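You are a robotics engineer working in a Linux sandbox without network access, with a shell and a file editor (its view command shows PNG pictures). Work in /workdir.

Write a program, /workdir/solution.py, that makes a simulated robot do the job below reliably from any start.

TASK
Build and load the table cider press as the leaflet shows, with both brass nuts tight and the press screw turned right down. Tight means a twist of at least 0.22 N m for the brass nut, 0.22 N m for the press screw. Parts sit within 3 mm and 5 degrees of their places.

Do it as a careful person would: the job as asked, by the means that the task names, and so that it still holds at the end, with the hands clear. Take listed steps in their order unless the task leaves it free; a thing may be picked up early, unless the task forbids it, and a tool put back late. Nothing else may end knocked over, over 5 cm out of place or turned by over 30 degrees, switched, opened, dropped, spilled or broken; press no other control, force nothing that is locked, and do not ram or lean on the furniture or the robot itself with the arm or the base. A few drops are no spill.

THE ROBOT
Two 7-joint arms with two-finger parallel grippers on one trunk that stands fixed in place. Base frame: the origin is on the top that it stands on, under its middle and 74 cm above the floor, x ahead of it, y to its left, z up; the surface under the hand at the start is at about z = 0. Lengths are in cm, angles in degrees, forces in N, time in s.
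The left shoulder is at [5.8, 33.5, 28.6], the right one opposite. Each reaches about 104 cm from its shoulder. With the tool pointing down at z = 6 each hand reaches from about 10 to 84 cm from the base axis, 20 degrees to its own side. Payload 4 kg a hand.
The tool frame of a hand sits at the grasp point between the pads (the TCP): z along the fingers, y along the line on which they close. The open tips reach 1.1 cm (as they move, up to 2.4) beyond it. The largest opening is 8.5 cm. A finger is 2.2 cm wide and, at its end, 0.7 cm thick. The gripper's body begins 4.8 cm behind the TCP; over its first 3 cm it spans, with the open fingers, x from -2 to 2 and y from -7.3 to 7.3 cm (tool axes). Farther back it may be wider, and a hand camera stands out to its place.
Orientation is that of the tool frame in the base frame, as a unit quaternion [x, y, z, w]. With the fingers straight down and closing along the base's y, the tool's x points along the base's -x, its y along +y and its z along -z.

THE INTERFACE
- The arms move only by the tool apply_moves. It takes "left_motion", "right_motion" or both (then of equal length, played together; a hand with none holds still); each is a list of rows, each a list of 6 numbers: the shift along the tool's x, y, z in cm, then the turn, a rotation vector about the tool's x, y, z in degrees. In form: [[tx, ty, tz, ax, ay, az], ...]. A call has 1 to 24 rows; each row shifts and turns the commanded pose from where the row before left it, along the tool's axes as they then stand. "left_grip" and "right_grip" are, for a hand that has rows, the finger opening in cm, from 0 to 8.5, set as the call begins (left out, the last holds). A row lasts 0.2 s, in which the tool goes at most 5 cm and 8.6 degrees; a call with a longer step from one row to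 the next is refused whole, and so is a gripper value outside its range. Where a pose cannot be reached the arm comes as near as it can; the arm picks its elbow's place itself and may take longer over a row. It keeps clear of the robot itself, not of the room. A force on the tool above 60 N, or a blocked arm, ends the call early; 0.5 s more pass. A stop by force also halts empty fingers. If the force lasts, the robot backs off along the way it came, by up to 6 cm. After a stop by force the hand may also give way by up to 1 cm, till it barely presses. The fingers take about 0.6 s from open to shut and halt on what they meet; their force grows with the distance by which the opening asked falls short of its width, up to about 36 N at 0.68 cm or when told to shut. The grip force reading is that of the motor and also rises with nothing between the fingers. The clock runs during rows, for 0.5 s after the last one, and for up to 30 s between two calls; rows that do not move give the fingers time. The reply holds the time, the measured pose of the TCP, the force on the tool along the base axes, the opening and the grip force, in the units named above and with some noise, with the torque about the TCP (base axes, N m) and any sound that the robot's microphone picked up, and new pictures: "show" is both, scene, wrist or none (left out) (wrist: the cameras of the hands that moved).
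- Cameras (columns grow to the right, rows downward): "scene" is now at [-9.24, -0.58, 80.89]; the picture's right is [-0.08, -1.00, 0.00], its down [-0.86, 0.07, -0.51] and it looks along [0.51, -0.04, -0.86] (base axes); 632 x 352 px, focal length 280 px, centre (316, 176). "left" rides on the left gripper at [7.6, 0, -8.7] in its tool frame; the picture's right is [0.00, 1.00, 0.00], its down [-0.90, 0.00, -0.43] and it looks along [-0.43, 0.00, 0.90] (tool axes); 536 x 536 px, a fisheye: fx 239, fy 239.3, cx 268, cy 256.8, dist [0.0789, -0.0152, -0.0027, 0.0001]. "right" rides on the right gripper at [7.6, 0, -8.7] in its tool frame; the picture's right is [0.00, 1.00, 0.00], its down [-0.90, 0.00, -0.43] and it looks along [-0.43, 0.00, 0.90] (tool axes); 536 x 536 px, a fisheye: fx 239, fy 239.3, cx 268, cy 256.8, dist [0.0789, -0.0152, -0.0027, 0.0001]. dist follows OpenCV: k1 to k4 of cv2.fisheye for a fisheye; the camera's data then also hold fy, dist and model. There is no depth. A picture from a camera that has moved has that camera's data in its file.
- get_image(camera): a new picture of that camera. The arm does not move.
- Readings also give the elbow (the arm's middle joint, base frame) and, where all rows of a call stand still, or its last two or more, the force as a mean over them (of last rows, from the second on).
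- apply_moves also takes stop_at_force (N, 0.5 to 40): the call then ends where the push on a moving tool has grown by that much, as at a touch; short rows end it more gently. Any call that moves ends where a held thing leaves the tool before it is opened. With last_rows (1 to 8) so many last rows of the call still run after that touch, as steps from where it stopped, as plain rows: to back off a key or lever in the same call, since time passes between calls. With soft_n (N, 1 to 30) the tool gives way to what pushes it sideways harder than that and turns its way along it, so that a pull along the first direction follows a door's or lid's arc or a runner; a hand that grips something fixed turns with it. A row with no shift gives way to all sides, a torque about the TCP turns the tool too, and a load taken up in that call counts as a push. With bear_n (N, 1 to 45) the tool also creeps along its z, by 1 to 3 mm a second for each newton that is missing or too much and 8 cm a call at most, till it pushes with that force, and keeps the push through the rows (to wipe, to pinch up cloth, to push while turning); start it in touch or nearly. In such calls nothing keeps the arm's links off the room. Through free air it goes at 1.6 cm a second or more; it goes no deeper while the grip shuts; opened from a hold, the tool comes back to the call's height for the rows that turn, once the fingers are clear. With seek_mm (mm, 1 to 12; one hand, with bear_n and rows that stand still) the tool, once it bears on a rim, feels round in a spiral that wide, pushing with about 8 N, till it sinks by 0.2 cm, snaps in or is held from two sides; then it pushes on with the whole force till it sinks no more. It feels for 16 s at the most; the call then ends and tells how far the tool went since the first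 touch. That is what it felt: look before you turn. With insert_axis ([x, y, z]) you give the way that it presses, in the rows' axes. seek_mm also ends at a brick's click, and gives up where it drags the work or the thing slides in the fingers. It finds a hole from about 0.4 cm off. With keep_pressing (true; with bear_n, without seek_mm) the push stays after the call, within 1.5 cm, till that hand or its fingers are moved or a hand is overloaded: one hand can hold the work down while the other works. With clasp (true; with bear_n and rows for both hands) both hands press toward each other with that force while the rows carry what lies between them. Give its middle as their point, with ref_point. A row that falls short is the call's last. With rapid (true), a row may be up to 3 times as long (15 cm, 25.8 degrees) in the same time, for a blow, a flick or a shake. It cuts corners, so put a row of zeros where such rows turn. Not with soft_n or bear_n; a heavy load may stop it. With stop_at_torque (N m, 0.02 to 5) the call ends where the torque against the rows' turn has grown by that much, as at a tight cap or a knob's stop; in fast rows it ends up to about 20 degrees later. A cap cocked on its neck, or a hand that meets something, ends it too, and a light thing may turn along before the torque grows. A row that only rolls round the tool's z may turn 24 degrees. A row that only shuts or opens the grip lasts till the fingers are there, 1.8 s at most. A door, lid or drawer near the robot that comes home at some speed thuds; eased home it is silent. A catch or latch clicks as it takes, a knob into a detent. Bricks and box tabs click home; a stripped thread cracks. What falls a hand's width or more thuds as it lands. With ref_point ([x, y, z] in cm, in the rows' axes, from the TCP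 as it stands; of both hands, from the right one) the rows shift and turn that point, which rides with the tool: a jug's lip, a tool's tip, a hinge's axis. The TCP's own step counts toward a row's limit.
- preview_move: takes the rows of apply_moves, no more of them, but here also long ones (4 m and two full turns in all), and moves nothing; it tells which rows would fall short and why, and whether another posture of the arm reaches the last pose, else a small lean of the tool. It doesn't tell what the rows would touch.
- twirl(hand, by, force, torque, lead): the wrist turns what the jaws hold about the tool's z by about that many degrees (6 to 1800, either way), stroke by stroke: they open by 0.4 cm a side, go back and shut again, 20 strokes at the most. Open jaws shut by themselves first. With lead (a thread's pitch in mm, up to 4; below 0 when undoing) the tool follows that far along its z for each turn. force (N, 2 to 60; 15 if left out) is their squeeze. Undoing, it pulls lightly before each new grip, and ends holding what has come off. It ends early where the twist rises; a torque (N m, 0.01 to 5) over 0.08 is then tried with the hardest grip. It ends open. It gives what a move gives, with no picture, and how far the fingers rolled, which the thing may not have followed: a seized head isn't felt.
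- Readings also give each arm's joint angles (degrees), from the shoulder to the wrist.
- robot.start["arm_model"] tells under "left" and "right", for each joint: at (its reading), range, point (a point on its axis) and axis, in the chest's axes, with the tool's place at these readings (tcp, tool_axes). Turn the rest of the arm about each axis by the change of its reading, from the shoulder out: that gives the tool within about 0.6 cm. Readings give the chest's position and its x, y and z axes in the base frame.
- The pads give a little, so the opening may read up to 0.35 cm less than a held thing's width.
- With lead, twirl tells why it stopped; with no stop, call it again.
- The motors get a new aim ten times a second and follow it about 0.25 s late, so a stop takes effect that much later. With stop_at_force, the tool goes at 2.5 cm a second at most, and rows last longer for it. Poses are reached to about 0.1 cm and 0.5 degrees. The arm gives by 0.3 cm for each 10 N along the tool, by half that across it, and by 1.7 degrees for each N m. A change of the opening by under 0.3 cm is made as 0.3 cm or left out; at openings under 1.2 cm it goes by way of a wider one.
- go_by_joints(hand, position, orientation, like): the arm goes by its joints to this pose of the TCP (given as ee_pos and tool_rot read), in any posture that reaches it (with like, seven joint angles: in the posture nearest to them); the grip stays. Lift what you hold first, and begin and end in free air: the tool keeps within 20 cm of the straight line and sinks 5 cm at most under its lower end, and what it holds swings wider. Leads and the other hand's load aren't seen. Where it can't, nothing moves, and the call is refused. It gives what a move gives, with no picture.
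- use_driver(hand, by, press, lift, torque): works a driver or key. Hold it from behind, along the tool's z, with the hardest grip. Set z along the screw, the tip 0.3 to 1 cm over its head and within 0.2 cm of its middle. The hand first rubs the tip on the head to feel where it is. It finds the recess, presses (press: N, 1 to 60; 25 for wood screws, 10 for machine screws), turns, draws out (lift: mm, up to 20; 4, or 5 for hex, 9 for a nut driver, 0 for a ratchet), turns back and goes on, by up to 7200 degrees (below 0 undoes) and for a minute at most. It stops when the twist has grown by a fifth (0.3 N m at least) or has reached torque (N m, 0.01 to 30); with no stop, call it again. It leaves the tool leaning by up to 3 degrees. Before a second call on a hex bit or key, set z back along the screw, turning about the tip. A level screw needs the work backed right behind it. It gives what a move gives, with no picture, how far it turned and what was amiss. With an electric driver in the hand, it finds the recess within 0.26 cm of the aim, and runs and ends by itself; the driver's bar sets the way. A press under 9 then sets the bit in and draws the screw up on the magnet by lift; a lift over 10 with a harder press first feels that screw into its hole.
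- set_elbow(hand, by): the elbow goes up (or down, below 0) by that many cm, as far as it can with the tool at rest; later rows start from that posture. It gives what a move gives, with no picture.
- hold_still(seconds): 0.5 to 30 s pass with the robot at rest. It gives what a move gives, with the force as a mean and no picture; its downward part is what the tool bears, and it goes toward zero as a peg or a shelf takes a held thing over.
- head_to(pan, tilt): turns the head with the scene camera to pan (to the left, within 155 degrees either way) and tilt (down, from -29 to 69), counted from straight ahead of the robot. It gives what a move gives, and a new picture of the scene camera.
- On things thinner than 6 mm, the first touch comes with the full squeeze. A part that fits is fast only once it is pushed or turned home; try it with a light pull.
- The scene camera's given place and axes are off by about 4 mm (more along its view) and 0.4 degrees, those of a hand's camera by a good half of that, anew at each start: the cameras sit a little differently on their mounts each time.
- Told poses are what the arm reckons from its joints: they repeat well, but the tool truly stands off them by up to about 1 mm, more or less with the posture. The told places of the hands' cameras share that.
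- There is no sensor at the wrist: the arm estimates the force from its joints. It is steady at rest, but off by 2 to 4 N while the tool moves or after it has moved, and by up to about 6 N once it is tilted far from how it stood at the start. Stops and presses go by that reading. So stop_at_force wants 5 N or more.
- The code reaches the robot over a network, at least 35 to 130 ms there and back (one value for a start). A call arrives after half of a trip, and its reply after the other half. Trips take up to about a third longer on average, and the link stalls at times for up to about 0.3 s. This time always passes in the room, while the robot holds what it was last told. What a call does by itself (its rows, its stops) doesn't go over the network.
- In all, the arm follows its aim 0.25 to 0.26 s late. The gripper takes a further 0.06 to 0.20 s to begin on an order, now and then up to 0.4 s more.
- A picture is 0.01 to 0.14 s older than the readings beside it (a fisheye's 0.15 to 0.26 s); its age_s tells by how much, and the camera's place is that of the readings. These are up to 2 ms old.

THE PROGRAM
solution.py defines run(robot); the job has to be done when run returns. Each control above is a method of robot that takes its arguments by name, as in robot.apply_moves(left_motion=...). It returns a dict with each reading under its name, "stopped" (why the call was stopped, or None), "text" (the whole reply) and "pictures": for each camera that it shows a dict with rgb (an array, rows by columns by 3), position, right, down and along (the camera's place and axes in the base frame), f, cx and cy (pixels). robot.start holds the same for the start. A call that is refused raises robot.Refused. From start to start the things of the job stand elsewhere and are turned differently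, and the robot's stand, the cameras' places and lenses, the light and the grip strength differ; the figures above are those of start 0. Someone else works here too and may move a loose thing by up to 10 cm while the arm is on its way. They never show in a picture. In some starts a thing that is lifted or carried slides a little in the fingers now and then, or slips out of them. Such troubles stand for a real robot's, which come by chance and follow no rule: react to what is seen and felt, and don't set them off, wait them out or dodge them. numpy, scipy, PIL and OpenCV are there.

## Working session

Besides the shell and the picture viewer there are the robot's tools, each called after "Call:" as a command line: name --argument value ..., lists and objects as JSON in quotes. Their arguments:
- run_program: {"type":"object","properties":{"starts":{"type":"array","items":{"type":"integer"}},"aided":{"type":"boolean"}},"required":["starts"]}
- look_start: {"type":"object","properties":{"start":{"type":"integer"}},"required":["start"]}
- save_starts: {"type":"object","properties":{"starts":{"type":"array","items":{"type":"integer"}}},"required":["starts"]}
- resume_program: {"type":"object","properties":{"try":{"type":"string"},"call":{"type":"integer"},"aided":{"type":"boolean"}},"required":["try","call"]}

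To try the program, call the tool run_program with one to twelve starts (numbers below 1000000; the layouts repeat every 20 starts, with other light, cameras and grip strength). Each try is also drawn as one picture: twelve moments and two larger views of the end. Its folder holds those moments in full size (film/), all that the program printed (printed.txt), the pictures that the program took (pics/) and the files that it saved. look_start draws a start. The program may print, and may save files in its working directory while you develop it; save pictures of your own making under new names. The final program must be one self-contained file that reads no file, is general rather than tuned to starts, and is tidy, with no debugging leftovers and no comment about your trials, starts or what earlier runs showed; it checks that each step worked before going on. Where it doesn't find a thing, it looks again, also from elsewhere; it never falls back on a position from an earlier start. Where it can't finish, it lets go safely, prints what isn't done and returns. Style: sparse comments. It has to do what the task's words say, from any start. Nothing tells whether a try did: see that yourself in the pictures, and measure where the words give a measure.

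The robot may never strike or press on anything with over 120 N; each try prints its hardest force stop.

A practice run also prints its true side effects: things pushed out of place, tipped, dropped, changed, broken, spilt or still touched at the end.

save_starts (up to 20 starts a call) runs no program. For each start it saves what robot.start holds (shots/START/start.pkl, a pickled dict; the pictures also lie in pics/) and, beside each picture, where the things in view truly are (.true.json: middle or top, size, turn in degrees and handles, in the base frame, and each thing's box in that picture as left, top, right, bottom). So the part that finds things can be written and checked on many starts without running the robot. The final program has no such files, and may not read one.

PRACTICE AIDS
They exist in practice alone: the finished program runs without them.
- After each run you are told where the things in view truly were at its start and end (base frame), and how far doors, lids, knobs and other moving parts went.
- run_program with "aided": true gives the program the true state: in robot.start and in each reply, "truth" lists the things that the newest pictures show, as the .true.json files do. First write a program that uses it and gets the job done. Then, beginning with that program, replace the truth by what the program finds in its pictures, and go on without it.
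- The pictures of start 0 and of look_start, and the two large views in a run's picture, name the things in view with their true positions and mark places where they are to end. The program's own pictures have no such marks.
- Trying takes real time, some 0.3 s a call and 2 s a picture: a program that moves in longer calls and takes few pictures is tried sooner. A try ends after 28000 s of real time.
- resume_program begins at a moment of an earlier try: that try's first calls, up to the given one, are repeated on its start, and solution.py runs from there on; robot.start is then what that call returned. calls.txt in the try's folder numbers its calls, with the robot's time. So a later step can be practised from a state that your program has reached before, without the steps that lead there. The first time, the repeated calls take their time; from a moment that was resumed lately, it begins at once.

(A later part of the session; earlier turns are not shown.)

```bash
cd /workdir; cat src/10_geometry.py src/20_shapes.py src/25_kit.py
```

```text
"""Builds and loads the table cider press. Lengths are in cm, angles in degrees, poses are 4x4 matrices."""
import collections
import functools
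import itertools
import operator

import cv2
import numpy as np
from scipy.spatial.transform import Rotation

UP = np.array([0.0, 0.0, 1.0])
FLAT = 1 - UP
first = operator.itemgetter(0)


class Trouble(Exception):
    """A step did not work out. What stands round the place, if one is given, may have changed."""

    def __init__(self, what, place=None):
        super().__init__(what)
        self.place = place


# ---------------------------------------------------------------- geometry

def length(v):
    return np.sqrt(np.einsum('...i,...i', v, v))


def unit(v):
    v = np.asarray(v, float)
    return v / (length(v)[..., None] + 1e-12)


def wrap(angle, period=360):
    return (angle + period / 2) % period - period / 2


def heading(angle):
    a = np.radians(angle)
    return np.stack([np.cos(a), np.sin(a), 0 * a], -1)


def bearing(v):
    return np.degrees(np.arctan2(v[..., 1], v[..., 0]))


def pose(shift=(0, 0, 0), turn=(0, 0, 0)):
    shift, turn = np.broadcast_arrays(np.asarray(shift, float), np.asarray(turn, float))
    T = np.zeros(shift.shape[:-1] + (4, 4))
    T[..., :3, :3] = Rotation.from_rotvec(np.radians(turn).reshape(-1, 3)).as_matrix().reshape(T[..., :3, :3].shape)
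    T[..., :3, 3] = shift
    T[..., 3, 3] = 1
    return T


def spin(angle):
    return pose(turn=np.multiply.outer(angle, UP))


def pitch(angle):
    return pose(turn=np.multiply.outer(angle, [0, 1, 0]))


def level(place, yaw=0):
    return pose(place) @ spin(yaw)


def down(place, yaw):
    """The tool pointing down, with its camera on the side that yaw gives."""
    return level(place, yaw) @ pose(turn=(180, 0, 0))


def inverse(T):
    return np.linalg.inv(T)


def at(T):
    return T[..., :3, 3]


def axis(T, i):
    return T[..., :3, i]


def turn_of(T):
    R = T[..., :3, :3]
    return np.degrees(Rotation.from_matrix(R.reshape(-1, 3, 3)).as_rotvec()).reshape(R.shape[:-1])


def carry(T, points):
    return points @ np.swapaxes(T[..., :3, :3], -1, -2) + T[..., None, :3, 3]


def moved(T, by):
    T = np.array(np.broadcast_to(T, np.broadcast_shapes(T.shape[:-2], np.shape(by)[:-1]) + (4, 4)))
    T[..., :3, 3] += by
    return T


def raised(T, by):
    return moved(T, np.multiply.outer(by, UP))


def angle_between(a, b):
    return np.degrees(np.arctan2(length(np.cross(a, b)), (a * b).sum(-1)))


def swing(a, b):
    """The shortest turn from direction a to direction b."""
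    return unit(np.cross(a, b)) * angle_between(a, b)[..., None]


def turned(T, turn):
    """T turned about its own origin, by a turn given in the outer frame."""
    out = pose(turn=turn) @ T
    out[..., :3, 3] = at(T)
    return out


def lean(T):
    return angle_between(axis(T, 2), UP)


def between(a, b):
    turn = turn_of(b @ inverse(a))
    share = np.linspace(0, 1, int(max(length(at(b) - at(a)), length(turn) / 2)) + 2)[:, None]
    return moved(turned(a, share * turn), share * (at(b) - at(a)))


def mesh(*ranges):
    return np.array(list(itertools.product(*ranges)), float)


# ---------------------------------------------------------------- shapes

class Block:
    """An upright solid. It shows edges where it has a colour."""

    def __init__(self, long, wide, low, high, colour=None, x=0):
        self.half = np.array([long, wide, high - low]) / 2
        self.middle = np.array([x, 0, (low + high) / 2])
        self.low, self.high, self.colour = low, high, colour
        self.radius, self.bore, self.lobes = 1e3, 0, 0

    def outline(self, gap):
        sides = []
        for i, out in enumerate(heading(np.arange(4) * 90)):
            n = max(2, round(2 * self.half[1 - i % 2] / gap))
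            along = np.outer(np.linspace(-1, 1, n + 2)[1:-1], np.cross(UP, out))
            sides.append(((out + along) * self.half, np.tile(out, (n, 1))))
        return [np.vstack(part) for part in zip(*sides)]

    def edges(self, gap):
        """Rows of a point, the edge's direction and the normals of the two faces that meet there."""
        rim, out = self.outline(gap)
        rows = [stack(rim + way * self.half[2], np.cross(UP, out), out, way) for way in (UP, -UP)]
        return np.vstack(rows + self.uprights(gap)) + stack(self.middle, 0, 0, 0)

    def uprights(self, gap):
        return [stack([x * self.half[0], y * self.half[1], 0] + self.rungs(gap), UP, [x, 0, 0], [0, y, 0])
                for x in (-1, 1) for y in (-1, 1)]

    def rungs(self, gap):
        return np.outer(np.linspace(-1, 1, int(2 * self.half[2] / gap) + 2)[1:-1], UP * self.half[2])

    def patches(self, gap):
        """Rows of a point on a face and the face's normal."""
        rim, out = self.outline(2 * gap)
        inset = 0.45 * (self.half[:2].min() - self.bore)
        rows = [stack(rim - inset * out + way * self.half[2], way) for way in (UP, -UP)]
        rows += [stack(rim + rung, out) for rung in self.rungs(min(2.5, 1.9 * self.half[2]))]
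        return np.vstack(rows) + stack(self.middle, 0)


class Drum(Block):
    def __init__(self, radius, low, high, colour=None, bore=0, lobes=0, x=0):
        super().__init__(2 * radius, 2 * radius, low, high, colour, x)
        self.radius, self.bore, self.lobes = radius, bore, lobes

    def outline(self, gap):
        n = 6 * max(2, round(self.radius / gap))
        angle = (np.arange(n) + 0.5) * 360 / n
        rim = [heading(a) * (self.radius - self.lobes * np.sin(np.radians(3 * a)) ** 2)[:, None]
               for a in (angle, angle + 0.1)]
        return rim[0], unit(np.cross(rim[1] - rim[0], UP))

    def uprights(self, gap):
        return [mark(Drum(self.bore, 0, self.half[2]), gap)] if self.bore else []


def stack(*columns):
    return np.stack(np.broadcast_arrays(*[np.zeros(3) + c for c in columns]), -2)


def mark(hole, gap, T=np.eye(4)):
    """The edge of a hole in a top face."""
    rim, out = hole.outline(gap)
    return stack(carry(T, rim + [hole.middle[0], 0, hole.high]), np.cross(UP, out) @ T[:3, :3].T, UP, UP)


def table_of(solids):
    return np.array([[*s.middle, *s.half, s.radius, s.bore, s.lobes] for s in solids])


def skin(solids):
    return np.vstack([s.outline(0.8)[0] + s.middle + z * UP for s in solids
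                      for z in np.linspace(-s.half[2], s.half[2], int(2 * s.half[2]) + 2)])


class Obstacle:
    """Solids as they are seen and, where that differs, the bulk that they take up."""

    def __init__(self, solids, bulk=None):
        self.seen, self.bulk = table_of(solids), table_of(bulk or solids)


class Shape(Obstacle):
    """A kind of thing that can be found in pictures. It looks alike in so many turns about z (0: in all).
    A grip is a point, the bearing on which the jaws close, the width, how far the tips reach past it and a cost."""

    def __init__(self, name, solids, gap, bulk=None, count=1, turns=0, marks=(), rests=((0, 0, 0),), grips=()):
        super().__init__(solids, bulk)
        self.name, self.gap, self.count, self.turns, self.grips = name, gap, count, turns, grips
        self.rests = pose(turn=rests)
        shown = [s for s in solids if s.colour]
        self.edges = np.vstack([s.edges(gap) for s in shown] + list(marks))
        patches = [s.patches(gap) for s in shown]
        self.patches = np.vstack(patches)
        self.colours = np.repeat([s.colour for s in shown], [len(p) for p in patches])
        self.flanks = np.array([[*(s.middle + rung), s.radius, side] for s in shown if s.radius < 1e3 and not s.lobes
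                                for rung in s.rungs(gap) for side in (-1, 1)]).reshape(-1, 5)
        self.hull = skin(bulk or solids)
        self.middle = (self.hull.min(0) + self.hull.max(0)) / 2
        self.size = length(self.hull - self.middle).max()

    def seen_from(self, eye):
        """Edge points, their directions and whether they face an eye given in the shape's own frame."""
        point, direction, one, other = np.moveaxis(self.edges, 1, 0)
        ray = unit(eye[..., None, :] - point)
        facing = np.maximum((ray * one).sum(-1), (ray * other).sum(-1)) > 0.05
        middle, radius, side = self.flanks[:, :3], self.flanks[:, 3], self.flanks[:, 4]
        ray = eye[..., None, :] - middle
        away = length(ray[..., :2])
        touch = np.degrees(np.arccos(np.minimum(radius / (away + 1e-9), 1)))
        flank = middle + radius[:, None] * heading(bearing(ray) + side * touch)
        points = np.concatenate([np.broadcast_to(point, facing.shape + (3,)), flank], -2)
        directions = np.vstack([direction, np.tile(UP, (len(middle), 1))])
        return points, directions, np.concatenate([facing, away > radius + 0.25 * abs(ray[..., 2])], -1)


class Thing:
    """A shape at a pose. It moves along with what it is on: another thing or a hand."""

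    def __init__(self, shape, T, flat=False, trust=1, on=None):
        self.shape, self.local, self.flat, self.trust, self.on = shape, T, flat, trust, on

    @property
    def T(self):
        return self.on.T @ self.local if self.on else self.local

    @T.setter
    def T(self, T):
        self.local = inverse(self.on.T) @ T if self.on else T

    def attach(self, on):
        self.on, self.T = on, self.T

    @property
    def middle(self):
        return carry(self.T, self.shape.middle[None])[0]

    @property
    def hull(self):
        return carry(self.T, self.shape.hull)


class Solids:
    """The solids of several things, for distances and lines of sight."""

    def __init__(self, things, bulk=False):
        tables = [thing.shape.bulk if bulk else thing.shape.seen for thing in things]
        table = np.vstack(tables)
        inward = np.repeat(inverse(np.array([thing.T for thing in things])), [len(t) for t in tables], 0)
        self.inward, self.half = moved(inward, -table[:, :3]), table[:, None, 3:6]
        self.radius, self.bore, self.lobes = table[:, 6:].T[..., None]

    def distance(self, points, beyond=12):
        flat = points.reshape(-1, 3)
        middle = (flat.min(0) + flat.max(0)) / 2
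        outside = (abs(carry(self.inward, middle[None])) - self.half).clip(0)
        near = length(outside)[:, 0] < length(flat - middle).max() + beyond
        q = carry(self.inward[near], flat)
        d = abs(q) - self.half[near]
        out = length(q[..., :2])
        drum = self.radius[near, 0] < 1e3
        d[drum, :, 0] = np.maximum(out - self.radius[near], np.where(self.bore[near], self.bore[near] - out, -9))[drum]
        d[drum, :, 1] = -9
        return (length(d.clip(0)) + d.max(-1).clip(max=0)).min(0, initial=beyond).reshape(points.shape[:-1])

    def gaps(self, poses, spheres):
        return self.distance(carry(poses, spheres[:, :3])) - spheres[:, 3]

    def hides(self, points, eye):
        start = carry(self.inward, points)
        way = carry(self.inward, eye[None]) - start + 1e-9
        ends = [(sign * (self.half - 0.02) - start) / way for sign in (-1, 1)]
        a, b, c = [(u[..., :2] * v[..., :2]).sum(-1) for u, v in ((way, way), (start, way), (start, start))]
        outer, inner = [np.sqrt((b * b - a * (c - r * r)).clip(0)) / a
                        for r in (self.radius - self.lobes - 0.02, self.bore + 0.02)]
        enter = np.maximum(np.minimum(*ends).max(-1), -b / a - outer).clip(0)
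        leave = np.minimum(np.maximum(*ends).min(-1), -b / a + outer).clip(max=1)
        hollow = (np.minimum(leave, -b / a + inner) - np.maximum(enter, -b / a - inner)).clip(0)
        return (leave - enter - hollow > 0.002).any(0)


def finger_tip(opening):
    return np.sqrt(5.714 ** 2 - (opening / 2 - 0.492) ** 2) - 3.234


def finger_outlines(opening):
    """Corners of the convex pieces of the gripper that its own camera sees, in the tool frame."""
    y, z = opening / 2, finger_tip(opening)
    pieces = ([(1.15, y, z), (1.15, y + 0.75, z), (1.15, y, z - 3.9), (0.9, y + 1.4, z - 1.7), (0.9, y + 2, z - 3.9)],
              [(2, y + 0.2, z - 3.9), (2, y + 1.6, z - 3.6), (1.4, y + 3.3, z - 4.5), (2, 9, -4.5), (2, 0.5, -7)],
              [(4, 0, -6.5), (2, 0, -6), (2, 9, -6), (4, 9, -9), (4, 0, -9)])
    return [np.vstack([np.multiply(piece, [x, side, 1]) for x in (-1, 1)]) for piece in pieces for side in (-1, 1)]


def hand_spheres(opening, width):
    """Centres and radii of spheres that fill the hand in its tool frame, with the tips as they are on a width."""
    y, z = opening / 2, finger_tip(width)
    half = [(x, y + 0.37, z - back, 0.37) for x in (-0.78, 0, 0.78) for back in (0.37, 1, 1.6)]
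    half += [(x, y + out, z - back, r) for x in (-0.5, 0.5) for out, back, r in ((0.65, 2.5, 0.7), (1.7, 5.3, 2))]
    half += [(0, y + 1.2, z - 3.7, 1.25), (0, y / 2 + 2.6, -4.6, 2.2), (0, 4.1 + 0.28 * y, -6.7, 2.5),
             (0, 1.8, -6.7, 2.5), (5.5, 2, -15.2, 3.7)]
    middle = [(0, 0, z - 5.4, 1.6), (5, 0, -9.5, 2.9), (8.3, 0, -10, 3.2), (0, 0, -11, 4.8)]
    return np.vstack([half, np.multiply(half, [1, -1, 1, 1]), middle, [(0, 0, -back, 5.2) for back in (16, 21, 26, 31)]])


# ---------------------------------------------------------------- the kit

def grips(bearings, height, width, bite, radius=0, cost=0):
    return [(radius * heading(a) + height * UP, a, width, bite, cost) for a in np.array(bearings, float)]


MAT_TOP, STICK_TOP, POST = 1.2, 2.0, 11.0
SLOTS = spin(np.arange(10) * 36) @ pose((6.65, 0, 0))
ROUND = np.arange(0, 180, 15)

POSTS = [Drum(0.77, 1.8, 15.6, 'steel', x=x) for x in (-POST, POST)]
STUDS = [Drum(0.36, 15.6, 20.1, 'steel', x=x) for x in (-POST, POST)]
TRAY = [Drum(9.23, 1.8, 3.92, 'red', bore=8.78), Drum(8.78, 1.8, 2.4), Block(25.6, 17, 0, 1.7, 'wood')]
BASE = Shape('base', TRAY + POSTS + STUDS, 0.7, turns=2,
             bulk=TRAY + POSTS + STUDS + [Drum(5.35, 2.4, 2.95), Block(3, 25, 1.8, 3.5)])
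MAT = Shape('mat', [Block(93.7, 35, 0.95, 1.05, 'teal')], 2, bulk=[Block(93.7, 35, 0, MAT_TOP)], turns=2)
RACK = Shape('rack', [Block(25.9, 2.77, 0, 2.05, 'wood')], 0.8, count=2, turns=2)
STICK = Obstacle([Block(10, 0.9, MAT_TOP, STICK_TOP)])
HOLDER = Shape('screw holder', [Block(3.38, 3.38, 0, 3.92, 'wood')], 0.4, turns=4, marks=[mark(Drum(0.66, 0, 3.92), 0.4)])

RING = Shape('foot ring', [Drum(7.99, 0, 2.14, 'black', bore=5.69)], 0.7, turns=10,
             marks=[mark(Block(0.95, 3.06, 0, 2.14, x=-0.04), 0.6, T) for T in SLOTS],
             grips=grips(range(18, 360, 36), 1.65, 2.39, 0.55, 6.87))
STAVE = Shape('stave', [Block(0.91, 3, 0.17, 9.83, 'pale')], 0.3, bulk=[Block(0.9, 3, 0, 10)], count=10, turns=2,
              rests=[(0, 0, 0), (0, 90, 0), (90, 0, 0)],
              grips=[(z * UP, a, width, 1, z == 5) for z in (1, 5, 9) for a, width in ((0, 0.92), (90, 3))])
HOOP = Shape('top hoop', [Drum(7.8, 0, 1.97, 'red', bore=6.11)], 0.7, grips=grips(range(0, 360, 15), 1.3, 1.76, 0.65, 6.97))
BAG = Shape('pulp bag', [Drum(5.35, 0.33, 5.1, 'pale'), Drum(0.96, 6, 7.86, 'pale')], 0.6,
            bulk=[Drum(5.5, 0, 6), Drum(1.05, 6, 7.9)], grips=grips(ROUND, 7, 2.09, 0.65))
PLATE = Shape('pressing plate', [Drum(5.88, 0, 1.4, 'wood'), Drum(2.06, 2, 3.6, 'black')], 0.5,
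              bulk=[Drum(5.9, 0, 2), Drum(2.06, 2, 3.9)], grips=grips(ROUND, 3.1, 4.12, 0.7))
BEAM = Shape('beam', [Block(25.34, 3.39, 0, 1.84, 'red')], 0.5, bulk=[Block(25.4, 3.4, 0, 2)], turns=2,
             marks=[mark(Drum(r, 0, 1.84, x=x), 0.2) for r, x in ((0.41, -POST), (0.6, 0), (0.41, POST))],
             grips=[(np.array([x, 0, 1]), 90, 3.4, 0.7, abs(x)) for x in (0, -3, 3)])
WASHER = Shape('washer', [Drum(1.32, 0.1, 0.38, 'steel', bore=0.385)], 0.2, bulk=[Drum(1.3, 0, 0.4, bore=0.45)], count=2,
               grips=grips(ROUND, 0.2, 2.6, 0.55))
NUT = Shape('brass nut', [Drum(1.625, 0.55, 1.74, 'brass', bore=0.44, lobes=0.174)], 0.2, count=2, turns=6,
            bulk=[Drum(1.625, 0, 1.74, bore=0.39)], grips=grips((30, 90, 150), 1, 2.93, 0.65))
SCREW = Shape('press screw', [Drum(2.72, 7.72, 9.24, 'black', lobes=0.29), Drum(1.1, 6.88, 7.72),
                              Drum(0.46, 0, 6.88, 'steel')], 0.3, turns=6, rests=[(0, 0, 0), (76, 0, 0)],
              bulk=[Drum(2.78, 7.7, 9.27), Drum(1.1, 6.9, 7.7), Drum(0.5, 0, 6.9)],
              grips=grips(ROUND, 8.5, 5.56, 0.8) + grips(ROUND, 5.5, 1, 0.9, cost=3))

FIXTURES = BASE, RACK, HOLDER
PARTS = RING, HOOP, BAG, PLATE, BEAM, STAVE, SCREW, NUT, WASHER

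# A step names the part, what takes it and where, how far above that it enters and from how high it may be let go.
Step = collections.namedtuple('Step', 'shape on places turns entry drop')
STEPS = [Step(RING, BASE, [pose(2.4 * UP)], 10, 1.5, 0.8),
         Step(STAVE, RING, SLOTS, 2, 2.2, 0.6),
         Step(HOOP, RING, [pose(8.4 * UP)], 24, 1.6, 0.2),
         Step(BAG, BASE, [pose(2.95 * UP)], 24, 9.85, 0.2),
         Step(PLATE, HOOP, [pose(-1.85 * UP)], 24, 3.85, 0.2),
         Step(BEAM, BASE, [pose(15.6 * UP)], 2, 4.5, 0.2),
         Step(WASHER, BASE, pose([(-POST, 0, 17.6), (POST, 0, 17.6)]), 24, 2.5, 1.1),
         Step(NUT, BASE, pose([(-POST, 0, 18.7), (POST, 0, 18.7)]), 24, 1.4, 0.2),
         Step(SCREW, BEAM, [pose(-1.8 * UP)], 24, 3.8, 1.1)]

# The pitch (mm) of a thread, and the height over the base at which its part is home.
THREADS = {NUT: (1.25, 18), SCREW: (1.7, 12.8)}
TORQUE = 0.4


def alike(shape, turns):
    poses = list(spin(np.arange(turns) * 360 / turns))
    return poses + [T @ pose(10 * UP, (180, 0, 0)) for T in poses if shape is STAVE]
```

```bash
cd /workdir; cat src/30_vision.py src/40_world.py
```

```text
# ---------------------------------------------------------------- pictures

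TONES = {  # ranges of log(red / green), log(green / blue) and log(brightness)
    'red': [(0.5, 3), (-0.3, 0.6), (3, 6)],
    'black': [(-0.15, 0.25), (-0.15, 0.25), (0, 4.5)],
    'wood': [(0.17, 0.6), (0.28, 0.8), (4, 5.4)],
    'pale': [(0, 0.31), (0.19, 0.6), (4.7, 6)],
    'teal': [(-0.3, -0.04), (-0.15, 0.2), (4.3, 5.5)],
    'brass': [(-0.02, 0.65), (0.65, 2), (3.3, 6)],
    'steel': [(-0.02, 0.28), (-0.1, 0.33), (3, 6)],
    'white': [(-0.03, 0.15), (-0.1, 0.15), (5, 6)],
}


def likeness(rgb, colour):
    r, g, b = np.moveaxis(np.log(rgb.clip(0) + 10), -1, 0)
    miss, glare = 0, (rgb[..., 1] - 235).clip(0) / 30
    for tone, (low, high), slack in zip((r - g, g - b, (r + g + b) / 3), TONES[colour], (0.035, 0.05 + glare, 0.2)):
        miss = miss + ((tone - tone.clip(low, high)) / slack) ** 2
    return np.exp(-miss / 2)


def edge_field(rgb, faint):
    """Edge strength from 0 to 1 as a complex number whose angle is twice that of the gradient."""
    light = cv2.blur(rgb.mean(-1), (5, 5)) + 40
    slope = (cv2.Scharr(rgb, -1, 1, 0) + 1j * cv2.Scharr(rgb, -1, 0, 1)) / (32 * light[..., None])
    return ((slope ** 2).sum(-1) / ((abs(slope) ** 2).sum(-1) + faint ** 2)).astype(np.complex64)


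def sample(image, uv, how=cv2.INTER_LINEAR):
    flat = np.nan_to_num(uv).reshape(-1, 2).astype(np.float32)
    grid = np.resize(flat, (len(flat) // 512 + 1, 512, 2))
    return cv2.remap(image, grid, None, how).reshape(-1, *image.shape[2:])[:len(flat)].reshape(
        uv.shape[:-1] + image.shape[2:])


class View:
    """A picture. For a hand's camera, mount is that hand's correction of the camera's place, shared by its views."""

    def __init__(self, picture, mount=None, tool=None, opening=0):
        u, _, v = np.linalg.svd(np.column_stack([picture[k] for k in ('right', 'down', 'along')]))
        self.told = pose(picture['position'], Rotation.from_matrix(u @ v).as_rotvec(degrees=True))
        self.mount = np.zeros(6) if mount is None else mount
        self.focal = picture['f'] + 1j * picture.get('fy', picture['f'])
        self.centre, self.bulge = picture['cx'] + 1j * picture['cy'], picture.get('dist')
        self.rgb = cv2.GaussianBlur(np.asarray(picture['rgb'], np.float32), (0, 0), 0.6)
        self.field = edge_field(cv2.GaussianBlur(self.rgb, (0, 0), 0.7), 0.03).view(np.float32).reshape(
            *self.rgb.shape[:2], 2)
        clear = np.ones(self.rgb.shape[:2], np.uint8)
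        if tool is not None:
            clear = cv2.circle(0 * clear, (round(picture['cx']), round(picture['cy'])), round(1.14 * picture['f']), 1, -1)
            for corners in finger_outlines(opening):
                cv2.fillConvexPoly(clear, cv2.convexHull(self.project(carry(tool, corners)).astype(np.int32)), 0)
        self.clear = cv2.erode(clear, np.ones((7, 7), np.uint8), borderValue=0)
        self.strange = np.ones_like(clear)

    @property
    def frame(self):
        return self.told @ pose(self.mount[:3], self.mount[3:])

    def project(self, points):
        frame = self.frame
        x, y, z = np.moveaxis((points - at(frame)) @ frame[:3, :3], -1, 0)
        scale = 1 / np.maximum(z, 1e-3)
        if self.bulge is not None:
            out = np.hypot(x, y) + 1e-9
            angle = np.arctan2(out, z)
            scale = angle * np.polyval([*self.bulge[::-1], 1], angle * angle) / out
        return np.stack([x * scale * self.focal.real + self.centre.real,
                         y * scale * self.focal.imag + self.centre.imag], -1)

    def shows(self, uv):
        return sample(self.clear, uv, cv2.INTER_NEAREST) > 0

    def trace(self, shape, T):
        """Edge points of a shape at one pose or many, their pixels, their normals there, and which are in view."""
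        points, directions, facing = shape.seen_from(carry(inverse(T), at(self.frame)[None])[..., 0, :])
        uv = self.project(carry(T, points))
        along = self.project(carry(T, points + 0.02 * directions)) - uv
        return points, uv, unit(along[..., ::-1] * [1, -1]), facing & self.shows(uv)

    def open_edges(self, thing, solids):
        points, uv, normals, seen = self.trace(thing.shape, thing.T)
        seen[seen] = ~solids.hides(carry(thing.T, points[seen]), at(self.frame))
        return points[seen], uv[seen], normals[seen], seen

    def explain(self, things):
        """Strikes out the edges that known things account for."""
        solids = Solids(things)
        self.strange[:] = 1
        for thing in things:
            if isinstance(thing.shape, Shape):
                points, uv, normals, _ = self.open_edges(thing, solids)
                half = 0.5 * thing.shape.gap * self.focal.real / length(carry(thing.T, points) - at(self.frame))
                along = normals[:, ::-1] * [1, -1] * half[:, None]
                cv2.polylines(self.strange, np.int32(np.stack([uv - along, uv + along], 1).round()), False, 0, 2)

    def merit(self, shape, T, opened):
        _, uv, normals, seen = self.trace(shape, T)
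        field = sample(self.field, uv).view(np.complex64)[..., 0]
        return ((field * (normals @ [1, -1j]) ** 2).real * (seen & opened)).sum(-1)

    def tints(self, thing, solids):
        """How well the thing's open upper faces have their colours."""
        points, normals = carry(thing.T, thing.shape.patches[:, 0]), thing.shape.patches[:, 1] @ thing.T[:3, :3].T
        uv, eye = self.project(points), at(self.frame)
        facing = ((unit(eye - points) * normals).sum(-1) > 0.3) & (normals[:, 2] > 0.5)
        seen = facing & self.shows(uv) & ~solids.hides(points, eye)
        rgb, colours = sample(self.rgb, uv[seen]), thing.shape.colours[seen]
        return [likeness(rgb[colours == colour], colour) for colour in set(colours)]

    def nearest_edges(self, uv, normals, reach):
        """Offset in pixels along each normal to the best edge within reach, and that edge's strength from 0 to 1."""
        steps = np.arange(-reach - 1.5, reach + 1.6, 0.5)
        line = uv[:, None] + steps[:, None] * normals[:, None]
        sides = [sample(self.rgb, line + k * normals[:, None, ::-1] * [1, -1], cv2.INTER_CUBIC) for k in (-1, 0, 1)]
        profile = sum(sides) / 3
        slope = length(profile[:, 2:] - profile[:, :-2])
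        askew = length(sides[2] - sides[0])[:, 2:-2] / 2
        peak = (slope[:, 1:-1] >= slope[:, 2:]) & (slope[:, 1:-1] > slope[:, :-2]) & (slope[:, 1:-1] > 1.5 * askew)
        merit = peak * np.sqrt(slope[:, 1:-1]) * np.exp(-0.5 * (steps[2:-2] / reach) ** 2)
        i, j = np.arange(len(uv)), merit.argmax(1)
        a, b, c = slope[i, j], slope[i, j + 1], slope[i, j + 2]
        contrast = (b / (profile[i, j + 2].mean(-1) + 40)) ** 2 * peak[i, j]
        return steps[j + 2] + (0.25 * (a - c) / np.minimum(a - 2 * b + c, -1e-6)).clip(-0.5, 0.5), \
            contrast / (contrast + 0.045 ** 2)


def about(T, pivot, x):
    """A pose changed by shifts and turns in a pivot's frame."""
    return pivot @ pose(x[..., :3], x[..., 3:]) @ inverse(pivot) @ T


def search(thing, views, others, spread, pivot=None, tries=1000):
    """Moves the thing to where its edges lie best, within a spread of shifts and turns."""
    pivot = pose(thing.middle) if pivot is None else pivot
    solids = Solids(others + [thing])
    opened = [view.open_edges(thing, solids)[3] for view in views]
    random = np.random.default_rng(1)
    best = np.zeros((1, 6))
    for share, count in ((1, tries), (0.3, tries // 2), (0.1, tries // 4)):
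        x = np.vstack([best, best[np.arange(count) % len(best)] + random.uniform(-share, share, (count, 6)) * spread])
        merit = sum(view.merit(thing.shape, about(thing.T, pivot, x), seen) for view, seen in zip(views, opened))
        best = x[np.argsort(-merit)[:8]]
    thing.T = about(thing.T, pivot, best[0])


def fit(thing, views, others, spread, pivot=None, reaches=(3, 2, 1.5, 1), calibrate=False):
    """Draws the thing's edges onto those in the pictures; spread tells how far it may be from where it is now.
    With calibrate, the mount of the views is corrected too."""
    pivot = pose(thing.middle) if pivot is None else pivot
    start, x = thing.T, np.r_[np.zeros(6), views[0].mount]
    stiffness = 1 / np.r_[np.maximum(spread, 1e-4), [0.25 if calibrate else 1e-4] * 6] ** 2
    for reach in reaches:
        solids = Solids(others + [thing])
        slopes, offsets, weights = [], [], []
        for view in views:
            points, uv, normals, _ = view.open_edges(thing, solids)
            points = carry(thing.T, points)
            offset, strength = view.nearest_edges(uv, normals, reach)
            pull = np.stack([((view.project(points + 0.01 * e) - uv) * normals).sum(-1) for e in np.eye(3)], -1) / 0.01
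            slopes.append(np.hstack([sign * slope @ T[:3, :3] for sign, T in ((1, pivot), (-1, view.frame))
                                     for slope in (pull, np.radians(np.cross(points - at(T), pull)))]))
            offsets.append(offset)
            weights.append(strength)
        J, offset, strength = np.vstack(slopes), np.concatenate(offsets), np.concatenate(weights)
        known = x * np.repeat([1, calibrate], 6)
        step = np.zeros(12)
        for tolerance in (1.5, 0.7, 0.4, 0.3):
            weight = strength / (1 + ((offset - J @ step) / (tolerance * reach)) ** 2) ** 2
            step = np.linalg.solve(J.T * weight @ J + np.diag(stiffness), J.T * weight @ offset - stiffness * known)
        x += step
        thing.T = about(start, pivot, x[:6])
        if calibrate:
            views[0].mount[:] = x[6:]


def proof(thing, views, others, new=False):
    """How well the pictures bear out the thing, from 0 to 1, or None if they show too little of it.
    Edges of all directions have to be there, and those of a new thing must not be known ones."""
    solids = Solids(others + [thing])
    scores, counts, tints = [], [], [[0.5]]
    for view in views:
        _, uv, normals, _ = view.open_edges(thing, solids)
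        offset, strength = view.nearest_edges(uv, normals, 1.5)
        one, other = [sample(view.rgb, uv + (offset[:, None] + side) * normals) for side in (-2.5, 2.5)]
        step = (length(one - other) / ((one + other).mean(-1) / 2 + 40)) ** 2
        found = np.sqrt(strength) * step / (step + 0.1 ** 2) * np.exp(-(offset / 1.2) ** 4)
        if new:
            found *= sample(view.strange, uv + offset[:, None] * normals, cv2.INTER_NEAREST)
        weights = (normals @ heading(np.arange(0, 180, 15))[:, :2].T) ** 6
        mean = found.sum() / (len(found) + 1)
        scores.append(np.sqrt(mean * ((found @ weights + 2 * mean) / (weights.sum(0) + 2)).min()))
        counts.append(len(found))
        tints += view.tints(thing, solids)
    if sum(counts) < 0.15 * len(thing.shape.edges):
        return None
    return np.average(scores, weights=counts) * np.interp(np.concatenate(tints).mean(), [0, 0.5], [0.3, 1])


def best_views(views, place, count=5):
    shown = [view for view in views if view.shows(view.project(place[None]))[0]]
    return sorted(shown, key=lambda view: length((at(view.frame) - place) * [1.5, 1.5, 1]))[:count]


class Map:
    """The pictures laid over one another on a level plane, where things at that height come out sharp."""

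    def __init__(self, views, height, scale, colours, region):
        self.corner, self.scale = np.r_[region[0] - region[1], height], scale
        count = int(2 * region[1] * scale)
        coarse = (np.arange(count // 4) * 4 + 1.5) / scale
        points = self.corner + np.stack(np.broadcast_arrays(coarse, coarse[:, None], 0), -1)
        size = (count // 4 * 4,) * 2
        self.field, self.tints, total = 0, dict.fromkeys(colours, 0), 1e-3
        for view in views:
            ray = points - at(view.frame)
            uv = view.project(points).astype(np.float32)
            weight = view.shows(uv) * (30 / length(ray)) ** 2 * unit(ray)[..., 2].clip(max=0) ** 4
            weight = cv2.resize(cv2.erode(weight.astype(np.float32), np.ones((3, 3))), size)
            soft = cv2.GaussianBlur(view.rgb, (0, 0), max(0.1, view.focal.real / abs(ray[0, 0, 2]) / scale / 2.5))
            rgb, strange = [cv2.remap(image, cv2.resize(uv, size), None, cv2.INTER_LINEAR) for image in (soft, view.strange)]
            self.field = self.field + weight * strange * edge_field(rgb, 0.04)
            for colour in colours:
                self.tints[colour] = self.tints[colour] + weight * likeness(rgb, colour)
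            total = total + weight
        total += 0.03
        self.field = self.field / total
        self.tints = {colour: (tint / total).astype(np.float32) for colour, tint in self.tints.items()}

    def place(self, pixels):
        return self.corner + np.insert(np.asarray(pixels, float), 2, 0, -1) / self.scale

    def spread(self, image, points, weights):
        """The weighted sum of the image at these offsets from each pixel."""
        cells = np.round(points[:, :2] * self.scale).astype(int)
        edge = abs(cells).max()
        kernel = np.zeros((2 * edge + 1,) * 2, np.float32)
        np.add.at(kernel, (cells[:, 1] + edge, cells[:, 0] + edge), weights)
        return cv2.filter2D(image, -1, kernel, borderType=cv2.BORDER_CONSTANT)


def likely_poses(shape, rest, floor, views, region):
    """Poses of a shape that rests in a given way on a floor, by matching its look from above."""
    hull = carry(rest, shape.hull)
    rest = moved(rest, [*-(hull.min(0) + hull.max(0))[:2] / 2, floor - hull[:, 2].min()])
    alone, eye = Solids([Thing(shape, rest)]), 500 * UP
    points, directions, seen = shape.seen_from(carry(inverse(rest), eye[None])[0])
    points, directions = carry(rest, points), directions @ rest[:3, :3].T
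    seen &= ~alone.hides(points, eye) & (abs(directions[:, 2]) < 0.7)
    height = np.median(points[seen, 2])
    seen &= abs(points[:, 2] - height) < 2.5
    points, normals = points[seen], unit(directions[seen, :2]) @ [-1j, 1]
    patches = carry(rest, shape.patches[:, 0])
    up = (shape.patches[:, 1] @ rest[2, :3] > 0.5) & ~alone.hides(patches, eye) & (abs(patches[:, 2] - height) < 3.5)
    patches, colours = patches[up], shape.colours[up]
    size = length(points[:, :2]).max()
    scale = np.clip(20 / size, 1, 5)
    plan = Map(views, height, scale, set(colours), region)
    field = cv2.GaussianBlur(np.stack([plan.field.real, plan.field.imag], -1), (0, 0), 0.7)
    period = 360 / shape.turns if shape.turns else 1
    if lean(rest) > 1:
        period = 180 if shape is STAVE else 360
    yaws = np.linspace(0, period, int(np.radians(period) * size * scale / 2) + 1, endpoint=False)
    scores = []
    for yaw in yaws:
        wanted = (normals * np.exp(1j * np.radians(yaw))) ** 2 / len(normals)
        outline = carry(spin(yaw), points)
        edges = plan.spread(field[..., 0], outline, wanted.real) + plan.spread(field[..., 1], outline, wanted.imag)
        tint = sum(plan.spread(plan.tints[c], carry(spin(yaw), patches[colours == c]), 1 / (colours == c).sum())
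                   for c in plan.tints) / len(plan.tints)
        scores.append(edges * (0.4 + tint))
    best, which = np.max(scores, 0), np.argmax(scores, 0)
    peaks = np.argwhere((best == cv2.dilate(best, np.ones((7, 7)))) & (best > 0.1))
    peaks = peaks[np.argsort(-best[tuple(peaks.T)])[:60]]
    return [level(plan.place(p[::-1]) * FLAT, yaws[which[tuple(p)]]) @ rest for p in peaks]


# ---------------------------------------------------------------- what stands where

TABLE = Obstacle([Block(400, 400, -10, 0)])
MAST = Obstacle([Drum(4.8, 0, 5), Drum(3.1, 5, 10), Block(16, 5, 9.7, 12), Drum(1.7, 12, 80)])
COLUMN = Obstacle([Drum(4.6, 0, 22), Drum(6, 22, 36)])
WORKSPACE = np.array([48, -2]), 58
SURE, LIKELY = 0.47, 0.3
trust = operator.attrgetter('trust')


def floors_for(shape):
    return [STICK_TOP] * (shape is WASHER) + [MAT_TOP] + [0] * (shape in PARTS)


class World:
    def __init__(self, shoulders):
        self.things = [Thing(TABLE, pose()), Thing(MAST, pose())] + [Thing(COLUMN, pose(p * FLAT)) for p in shoulders]
        self.ghosts = []

    def all(self, shape):
        return [thing for thing in self.things if thing.shape is shape]

    def loose(self, shape):
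        return [thing for thing in self.all(shape) if not thing.on]

    def seated(self, shape):
        return [thing for thing in self.all(shape) if isinstance(thing.on, Thing)]

    def missing(self, shapes):
        return [shape for shape in shapes if sum(thing.trust >= SURE for thing in self.all(shape)) < shape.count]

    def without(self, *things):
        return [thing for thing in self.things if thing not in things]

    def floor(self, points):
        """The height of the mat or the table under the points."""
        on_mat = [(abs(carry(inverse(mat.T), points)) < MAT.hull.max(0))[..., :2].all(-1) for mat in self.all(MAT)]
        return MAT_TOP * on_mat[0] if on_mat else np.full(points.shape[:-1], MAT_TOP)

    def floors_under(self, thing):
        floors = set(self.floor(thing.hull))
        return list(floors) + [STICK_TOP] * (thing.shape is WASHER and MAT_TOP in floors)

    def taken(self, thing, least=0):
        """Whether much of the thing lies inside others that are trusted at least so much."""
        core = carry(thing.T, thing.shape.patches[:, 0] - 0.12 * thing.shape.patches[:, 1])
        others = [other for other in self.without(thing) if other.shape not in (TABLE, MAT) and other.trust >= least]
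        return (Solids(others, bulk=True).distance(core) < 0.1).mean() > 0.4

    def laid(self, thing):
        """The thing set flat on the nearest floor."""
        up, middle = thing.T[2, :3], pose(thing.shape.middle)
        i = abs(up).argmax()
        T = turned(thing.T @ middle, swing(axis(thing.T, i) * np.sign(up[i]), UP)) @ inverse(middle)
        rise = np.array(self.floors_under(thing)) - carry(T, thing.shape.hull)[:, 2].min()
        return Thing(thing.shape, raised(T, rise[abs(rise).argmin()]), flat=True)

    def refit(self, thing, views, reaches=(3, 2, 1.5, 1)):
        """Corrects a known pose. Tells how well the views bear it out, or None if they hide the thing."""
        views, others = best_views(views, thing.middle), self.without(thing)
        if not views:
            return None
        fit(thing, views, others, [0.3, 0.3, 0, 0, 0, 4] if thing.flat else [0.1, 0.1, 0.04, 0.7, 0.7, 2],
            reaches=reaches)
        return proof(thing, views, others)

    def track(self, thing, views, spread):
        """Looks for a known thing within a spread of its pose. Tells how well the views bear it out there."""
        others = [other for other in self.without(thing) if other.on is not thing]
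        search(thing, views[:3], others, spread, thing.T, 1500)
        fit(thing, views, self.without(thing), np.multiply(spread, 0.3), thing.T)
        return proof(thing, views, self.without(thing)) or 0

    def locate(self, thing, views, askew=False):
        """Corrects a rough pose, that may be far askew. Tells how well the views bear it out."""
        views, new = best_views(views, thing.middle), thing not in self.things
        others = [other for other in self.without(thing) if other.trust >= SURE]
        thing.flat, thing.trust = False, 0
        if not views:
            return 0
        if askew or thing.shape is RING:
            spread = [0.4, 0.4, 0.4 * askew, 11 * askew, 11 * askew, 180 / thing.shape.turns if thing.shape.turns > 4 else 6]
            search(thing, views[:3], others, spread, thing.T @ pose(thing.shape.middle), 1000 if askew else 200)
        fit(thing, views, others, [0.3, 0.3, 0.2, 2, 2, 8], reaches=(4, 3, 2, 1.5, 1))
        thing.trust, flat = proof(thing, views, others, new) or 0, self.laid(thing)
        if thing.shape in FIXTURES or length(flat.hull - thing.hull).max() < 0.9:
            fit(flat, views, others, [0.3, 0.3, 0, 0, 0, 4])
            score = proof(flat, views, others, new) or 0
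            if thing.shape in FIXTURES or score > thing.trust - 0.05:
                thing.T, thing.flat, thing.trust = flat.T, True, score
        return thing.trust

    def find(self, shape, views, region):
        """Adds those things of a shape that are missing and that the views show. Doubtful ones stand in for
        missing ones until those are found."""
        doubtful = []
        for rest, floor in itertools.product(shape.rests, floors_for(shape)):
            while self.missing([shape]) and self.scan(shape, rest, floor, views, region, doubtful):
                pass
        if self.missing([shape]):
            doubtful = sorted([thing for thing in doubtful if not self.taken(thing)], key=trust)[::-1][:3]
            for thing in doubtful[:3 * (shape in PARTS)]:
                doubtful.append(Thing(shape, thing.T))
                self.locate(doubtful[-1], views, askew=True)
                doubtful[-1].trust -= 0.03
            for thing in sorted(doubtful, key=trust)[::-1]:
                ghost = any(kind is shape and length(place - thing.middle) < 2 for kind, place in self.ghosts)
                if thing.trust > LIKELY and not ghost and not self.taken(thing):
                    self.things.append(thing)
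        keep = shape.count + bool(self.missing([shape]))
        self.things = self.without(*sorted(self.all(shape), key=trust)[:-keep])
        if shape is WASHER:
            self.add_stick()

    def add_stick(self):
        for a, b in itertools.combinations([w.middle for w in self.loose(WASHER) if w.middle[2] > STICK_TOP], 2):
            if abs(length(b - a) - 6) < 1 and not self.all(STICK):
                self.things.append(Thing(STICK, level((a + b) / 2 * FLAT, bearing(b - a))))

    def review(self, views, region):
        """Brings what stands in a region up to date."""
        gone = []
        for thing in [thing for shape in FIXTURES + PARTS for thing in self.loose(shape)]:
            if (abs(thing.middle[:2] - region[0]) < region[1]).all():
                score = self.refit(thing, views)
                if thing.shape is BASE and score is not None and score < SURE:
                    score = self.track(thing, best_views(views, thing.middle), [1.5, 1.5, 0, 0, 0, 8])
                if score is not None and score < min(LIKELY, 0.7 * thing.trust):
                    gone.append(thing)
        base, = self.all(BASE)
        self.things = self.without(*gone)
        if base in gone:
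            self.follow_base(base, views, region)
        for shape in self.missing(FIXTURES[1:] + PARTS):
            if shape in PARTS or any(thing.shape is shape for thing in gone):
                self.find(shape, views, region)

    def follow_base(self, base, views, region):
        """Finds the base where it has gone to, with all that is built on it."""
        alone = World([])
        alone.things += self.all(MAT)
        alone.find(BASE, views, region)
        for found in sorted(alone.all(BASE), key=trust)[-1:]:
            base.T = found.T @ spin(180 * (axis(found.T, 0) @ axis(base.T, 0) < 0))
        self.things.append(base)

    def scan(self, shape, rest, floor, views, region, doubtful):
        """Tries the likeliest places of one way to rest. Tells whether that gave a sure find."""
        sure = [thing for thing in self.things if thing.trust >= SURE]
        for view in views:
            view.explain(sure)
        failures, found = 0, False
        for T in likely_poses(shape, rest, floor, views, region):
            thing = Thing(shape, T, trust=0)
            if failures > 3 or not self.missing([shape]):
                break
            if floor in self.floors_under(thing) and not self.taken(thing, SURE):
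                if self.locate(thing, views) < SURE:
                    doubtful.append(thing)
                    failures += 1
                elif not self.taken(thing, SURE):
                    self.things.append(thing)
                    self.things = [other for other in self.things if other.trust >= SURE or not self.taken(other)]
                    found = True
        return found

    def find_mat(self, views, region):
        plan = Map(views, MAT_TOP, 2, ['teal'], region)
        inside = np.stack(np.broadcast_arrays(*np.ix_(*[np.arange(-half, half, 0.5) for half in MAT.hull.max(0)[:2]]), 0), -1)
        cover = np.array([plan.spread(plan.tints['teal'], carry(spin(yaw), inside.reshape(-1, 3)), 1) for yaw in range(180)])
        yaw, row, column = np.unravel_index(cover.argmax(), cover.shape)
        mat = Thing(MAT, level(plan.place([column, row]) * FLAT, yaw), flat=True)
        fit(mat, views, self.without(*self.all(MAT)), [0.5, 0.5, 0, 0, 0, 1], reaches=(6, 4, 3, 2))
        self.things = self.without(*self.all(MAT)) + [mat]

    def fence_leaflet(self, views, region):
        """Puts walls round the large white sheet, as it shows on the table."""
        plan = Map(views, 0, 2, ['white'], region)
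        pixels = np.argwhere(plan.tints['white'] > 0.4)
        pixels = pixels[Solids(self.without(*self.all(TABLE)), bulk=True).distance(plan.place(pixels[:, ::-1])) > 2]
        mask = np.zeros(plan.field.shape, np.uint8)
        mask[tuple(pixels.T)] = 1
        for how, size in (cv2.MORPH_OPEN, 2), (cv2.MORPH_CLOSE, 9), (cv2.MORPH_OPEN, 9):
            mask = cv2.morphologyEx(mask, how, np.ones((size, size)))
        outlines = cv2.findContours(mask, cv2.RETR_EXTERNAL, cv2.CHAIN_APPROX_SIMPLE)[0]
        for outline in sorted(outlines, key=cv2.contourArea)[-1:]:
            corners = plan.place(cv2.approxPolyDP(cv2.convexHull(outline), 2, True)[:, 0])
            for a, b in zip(corners, np.roll(corners, 1, 0)):
                wall = Obstacle([Block(0.1, 0.1, -1, 0)], bulk=[Block(length(b - a), 1, 0, 26)])
                self.things.append(Thing(wall, level((a + b) / 2, bearing(b - a))))
```

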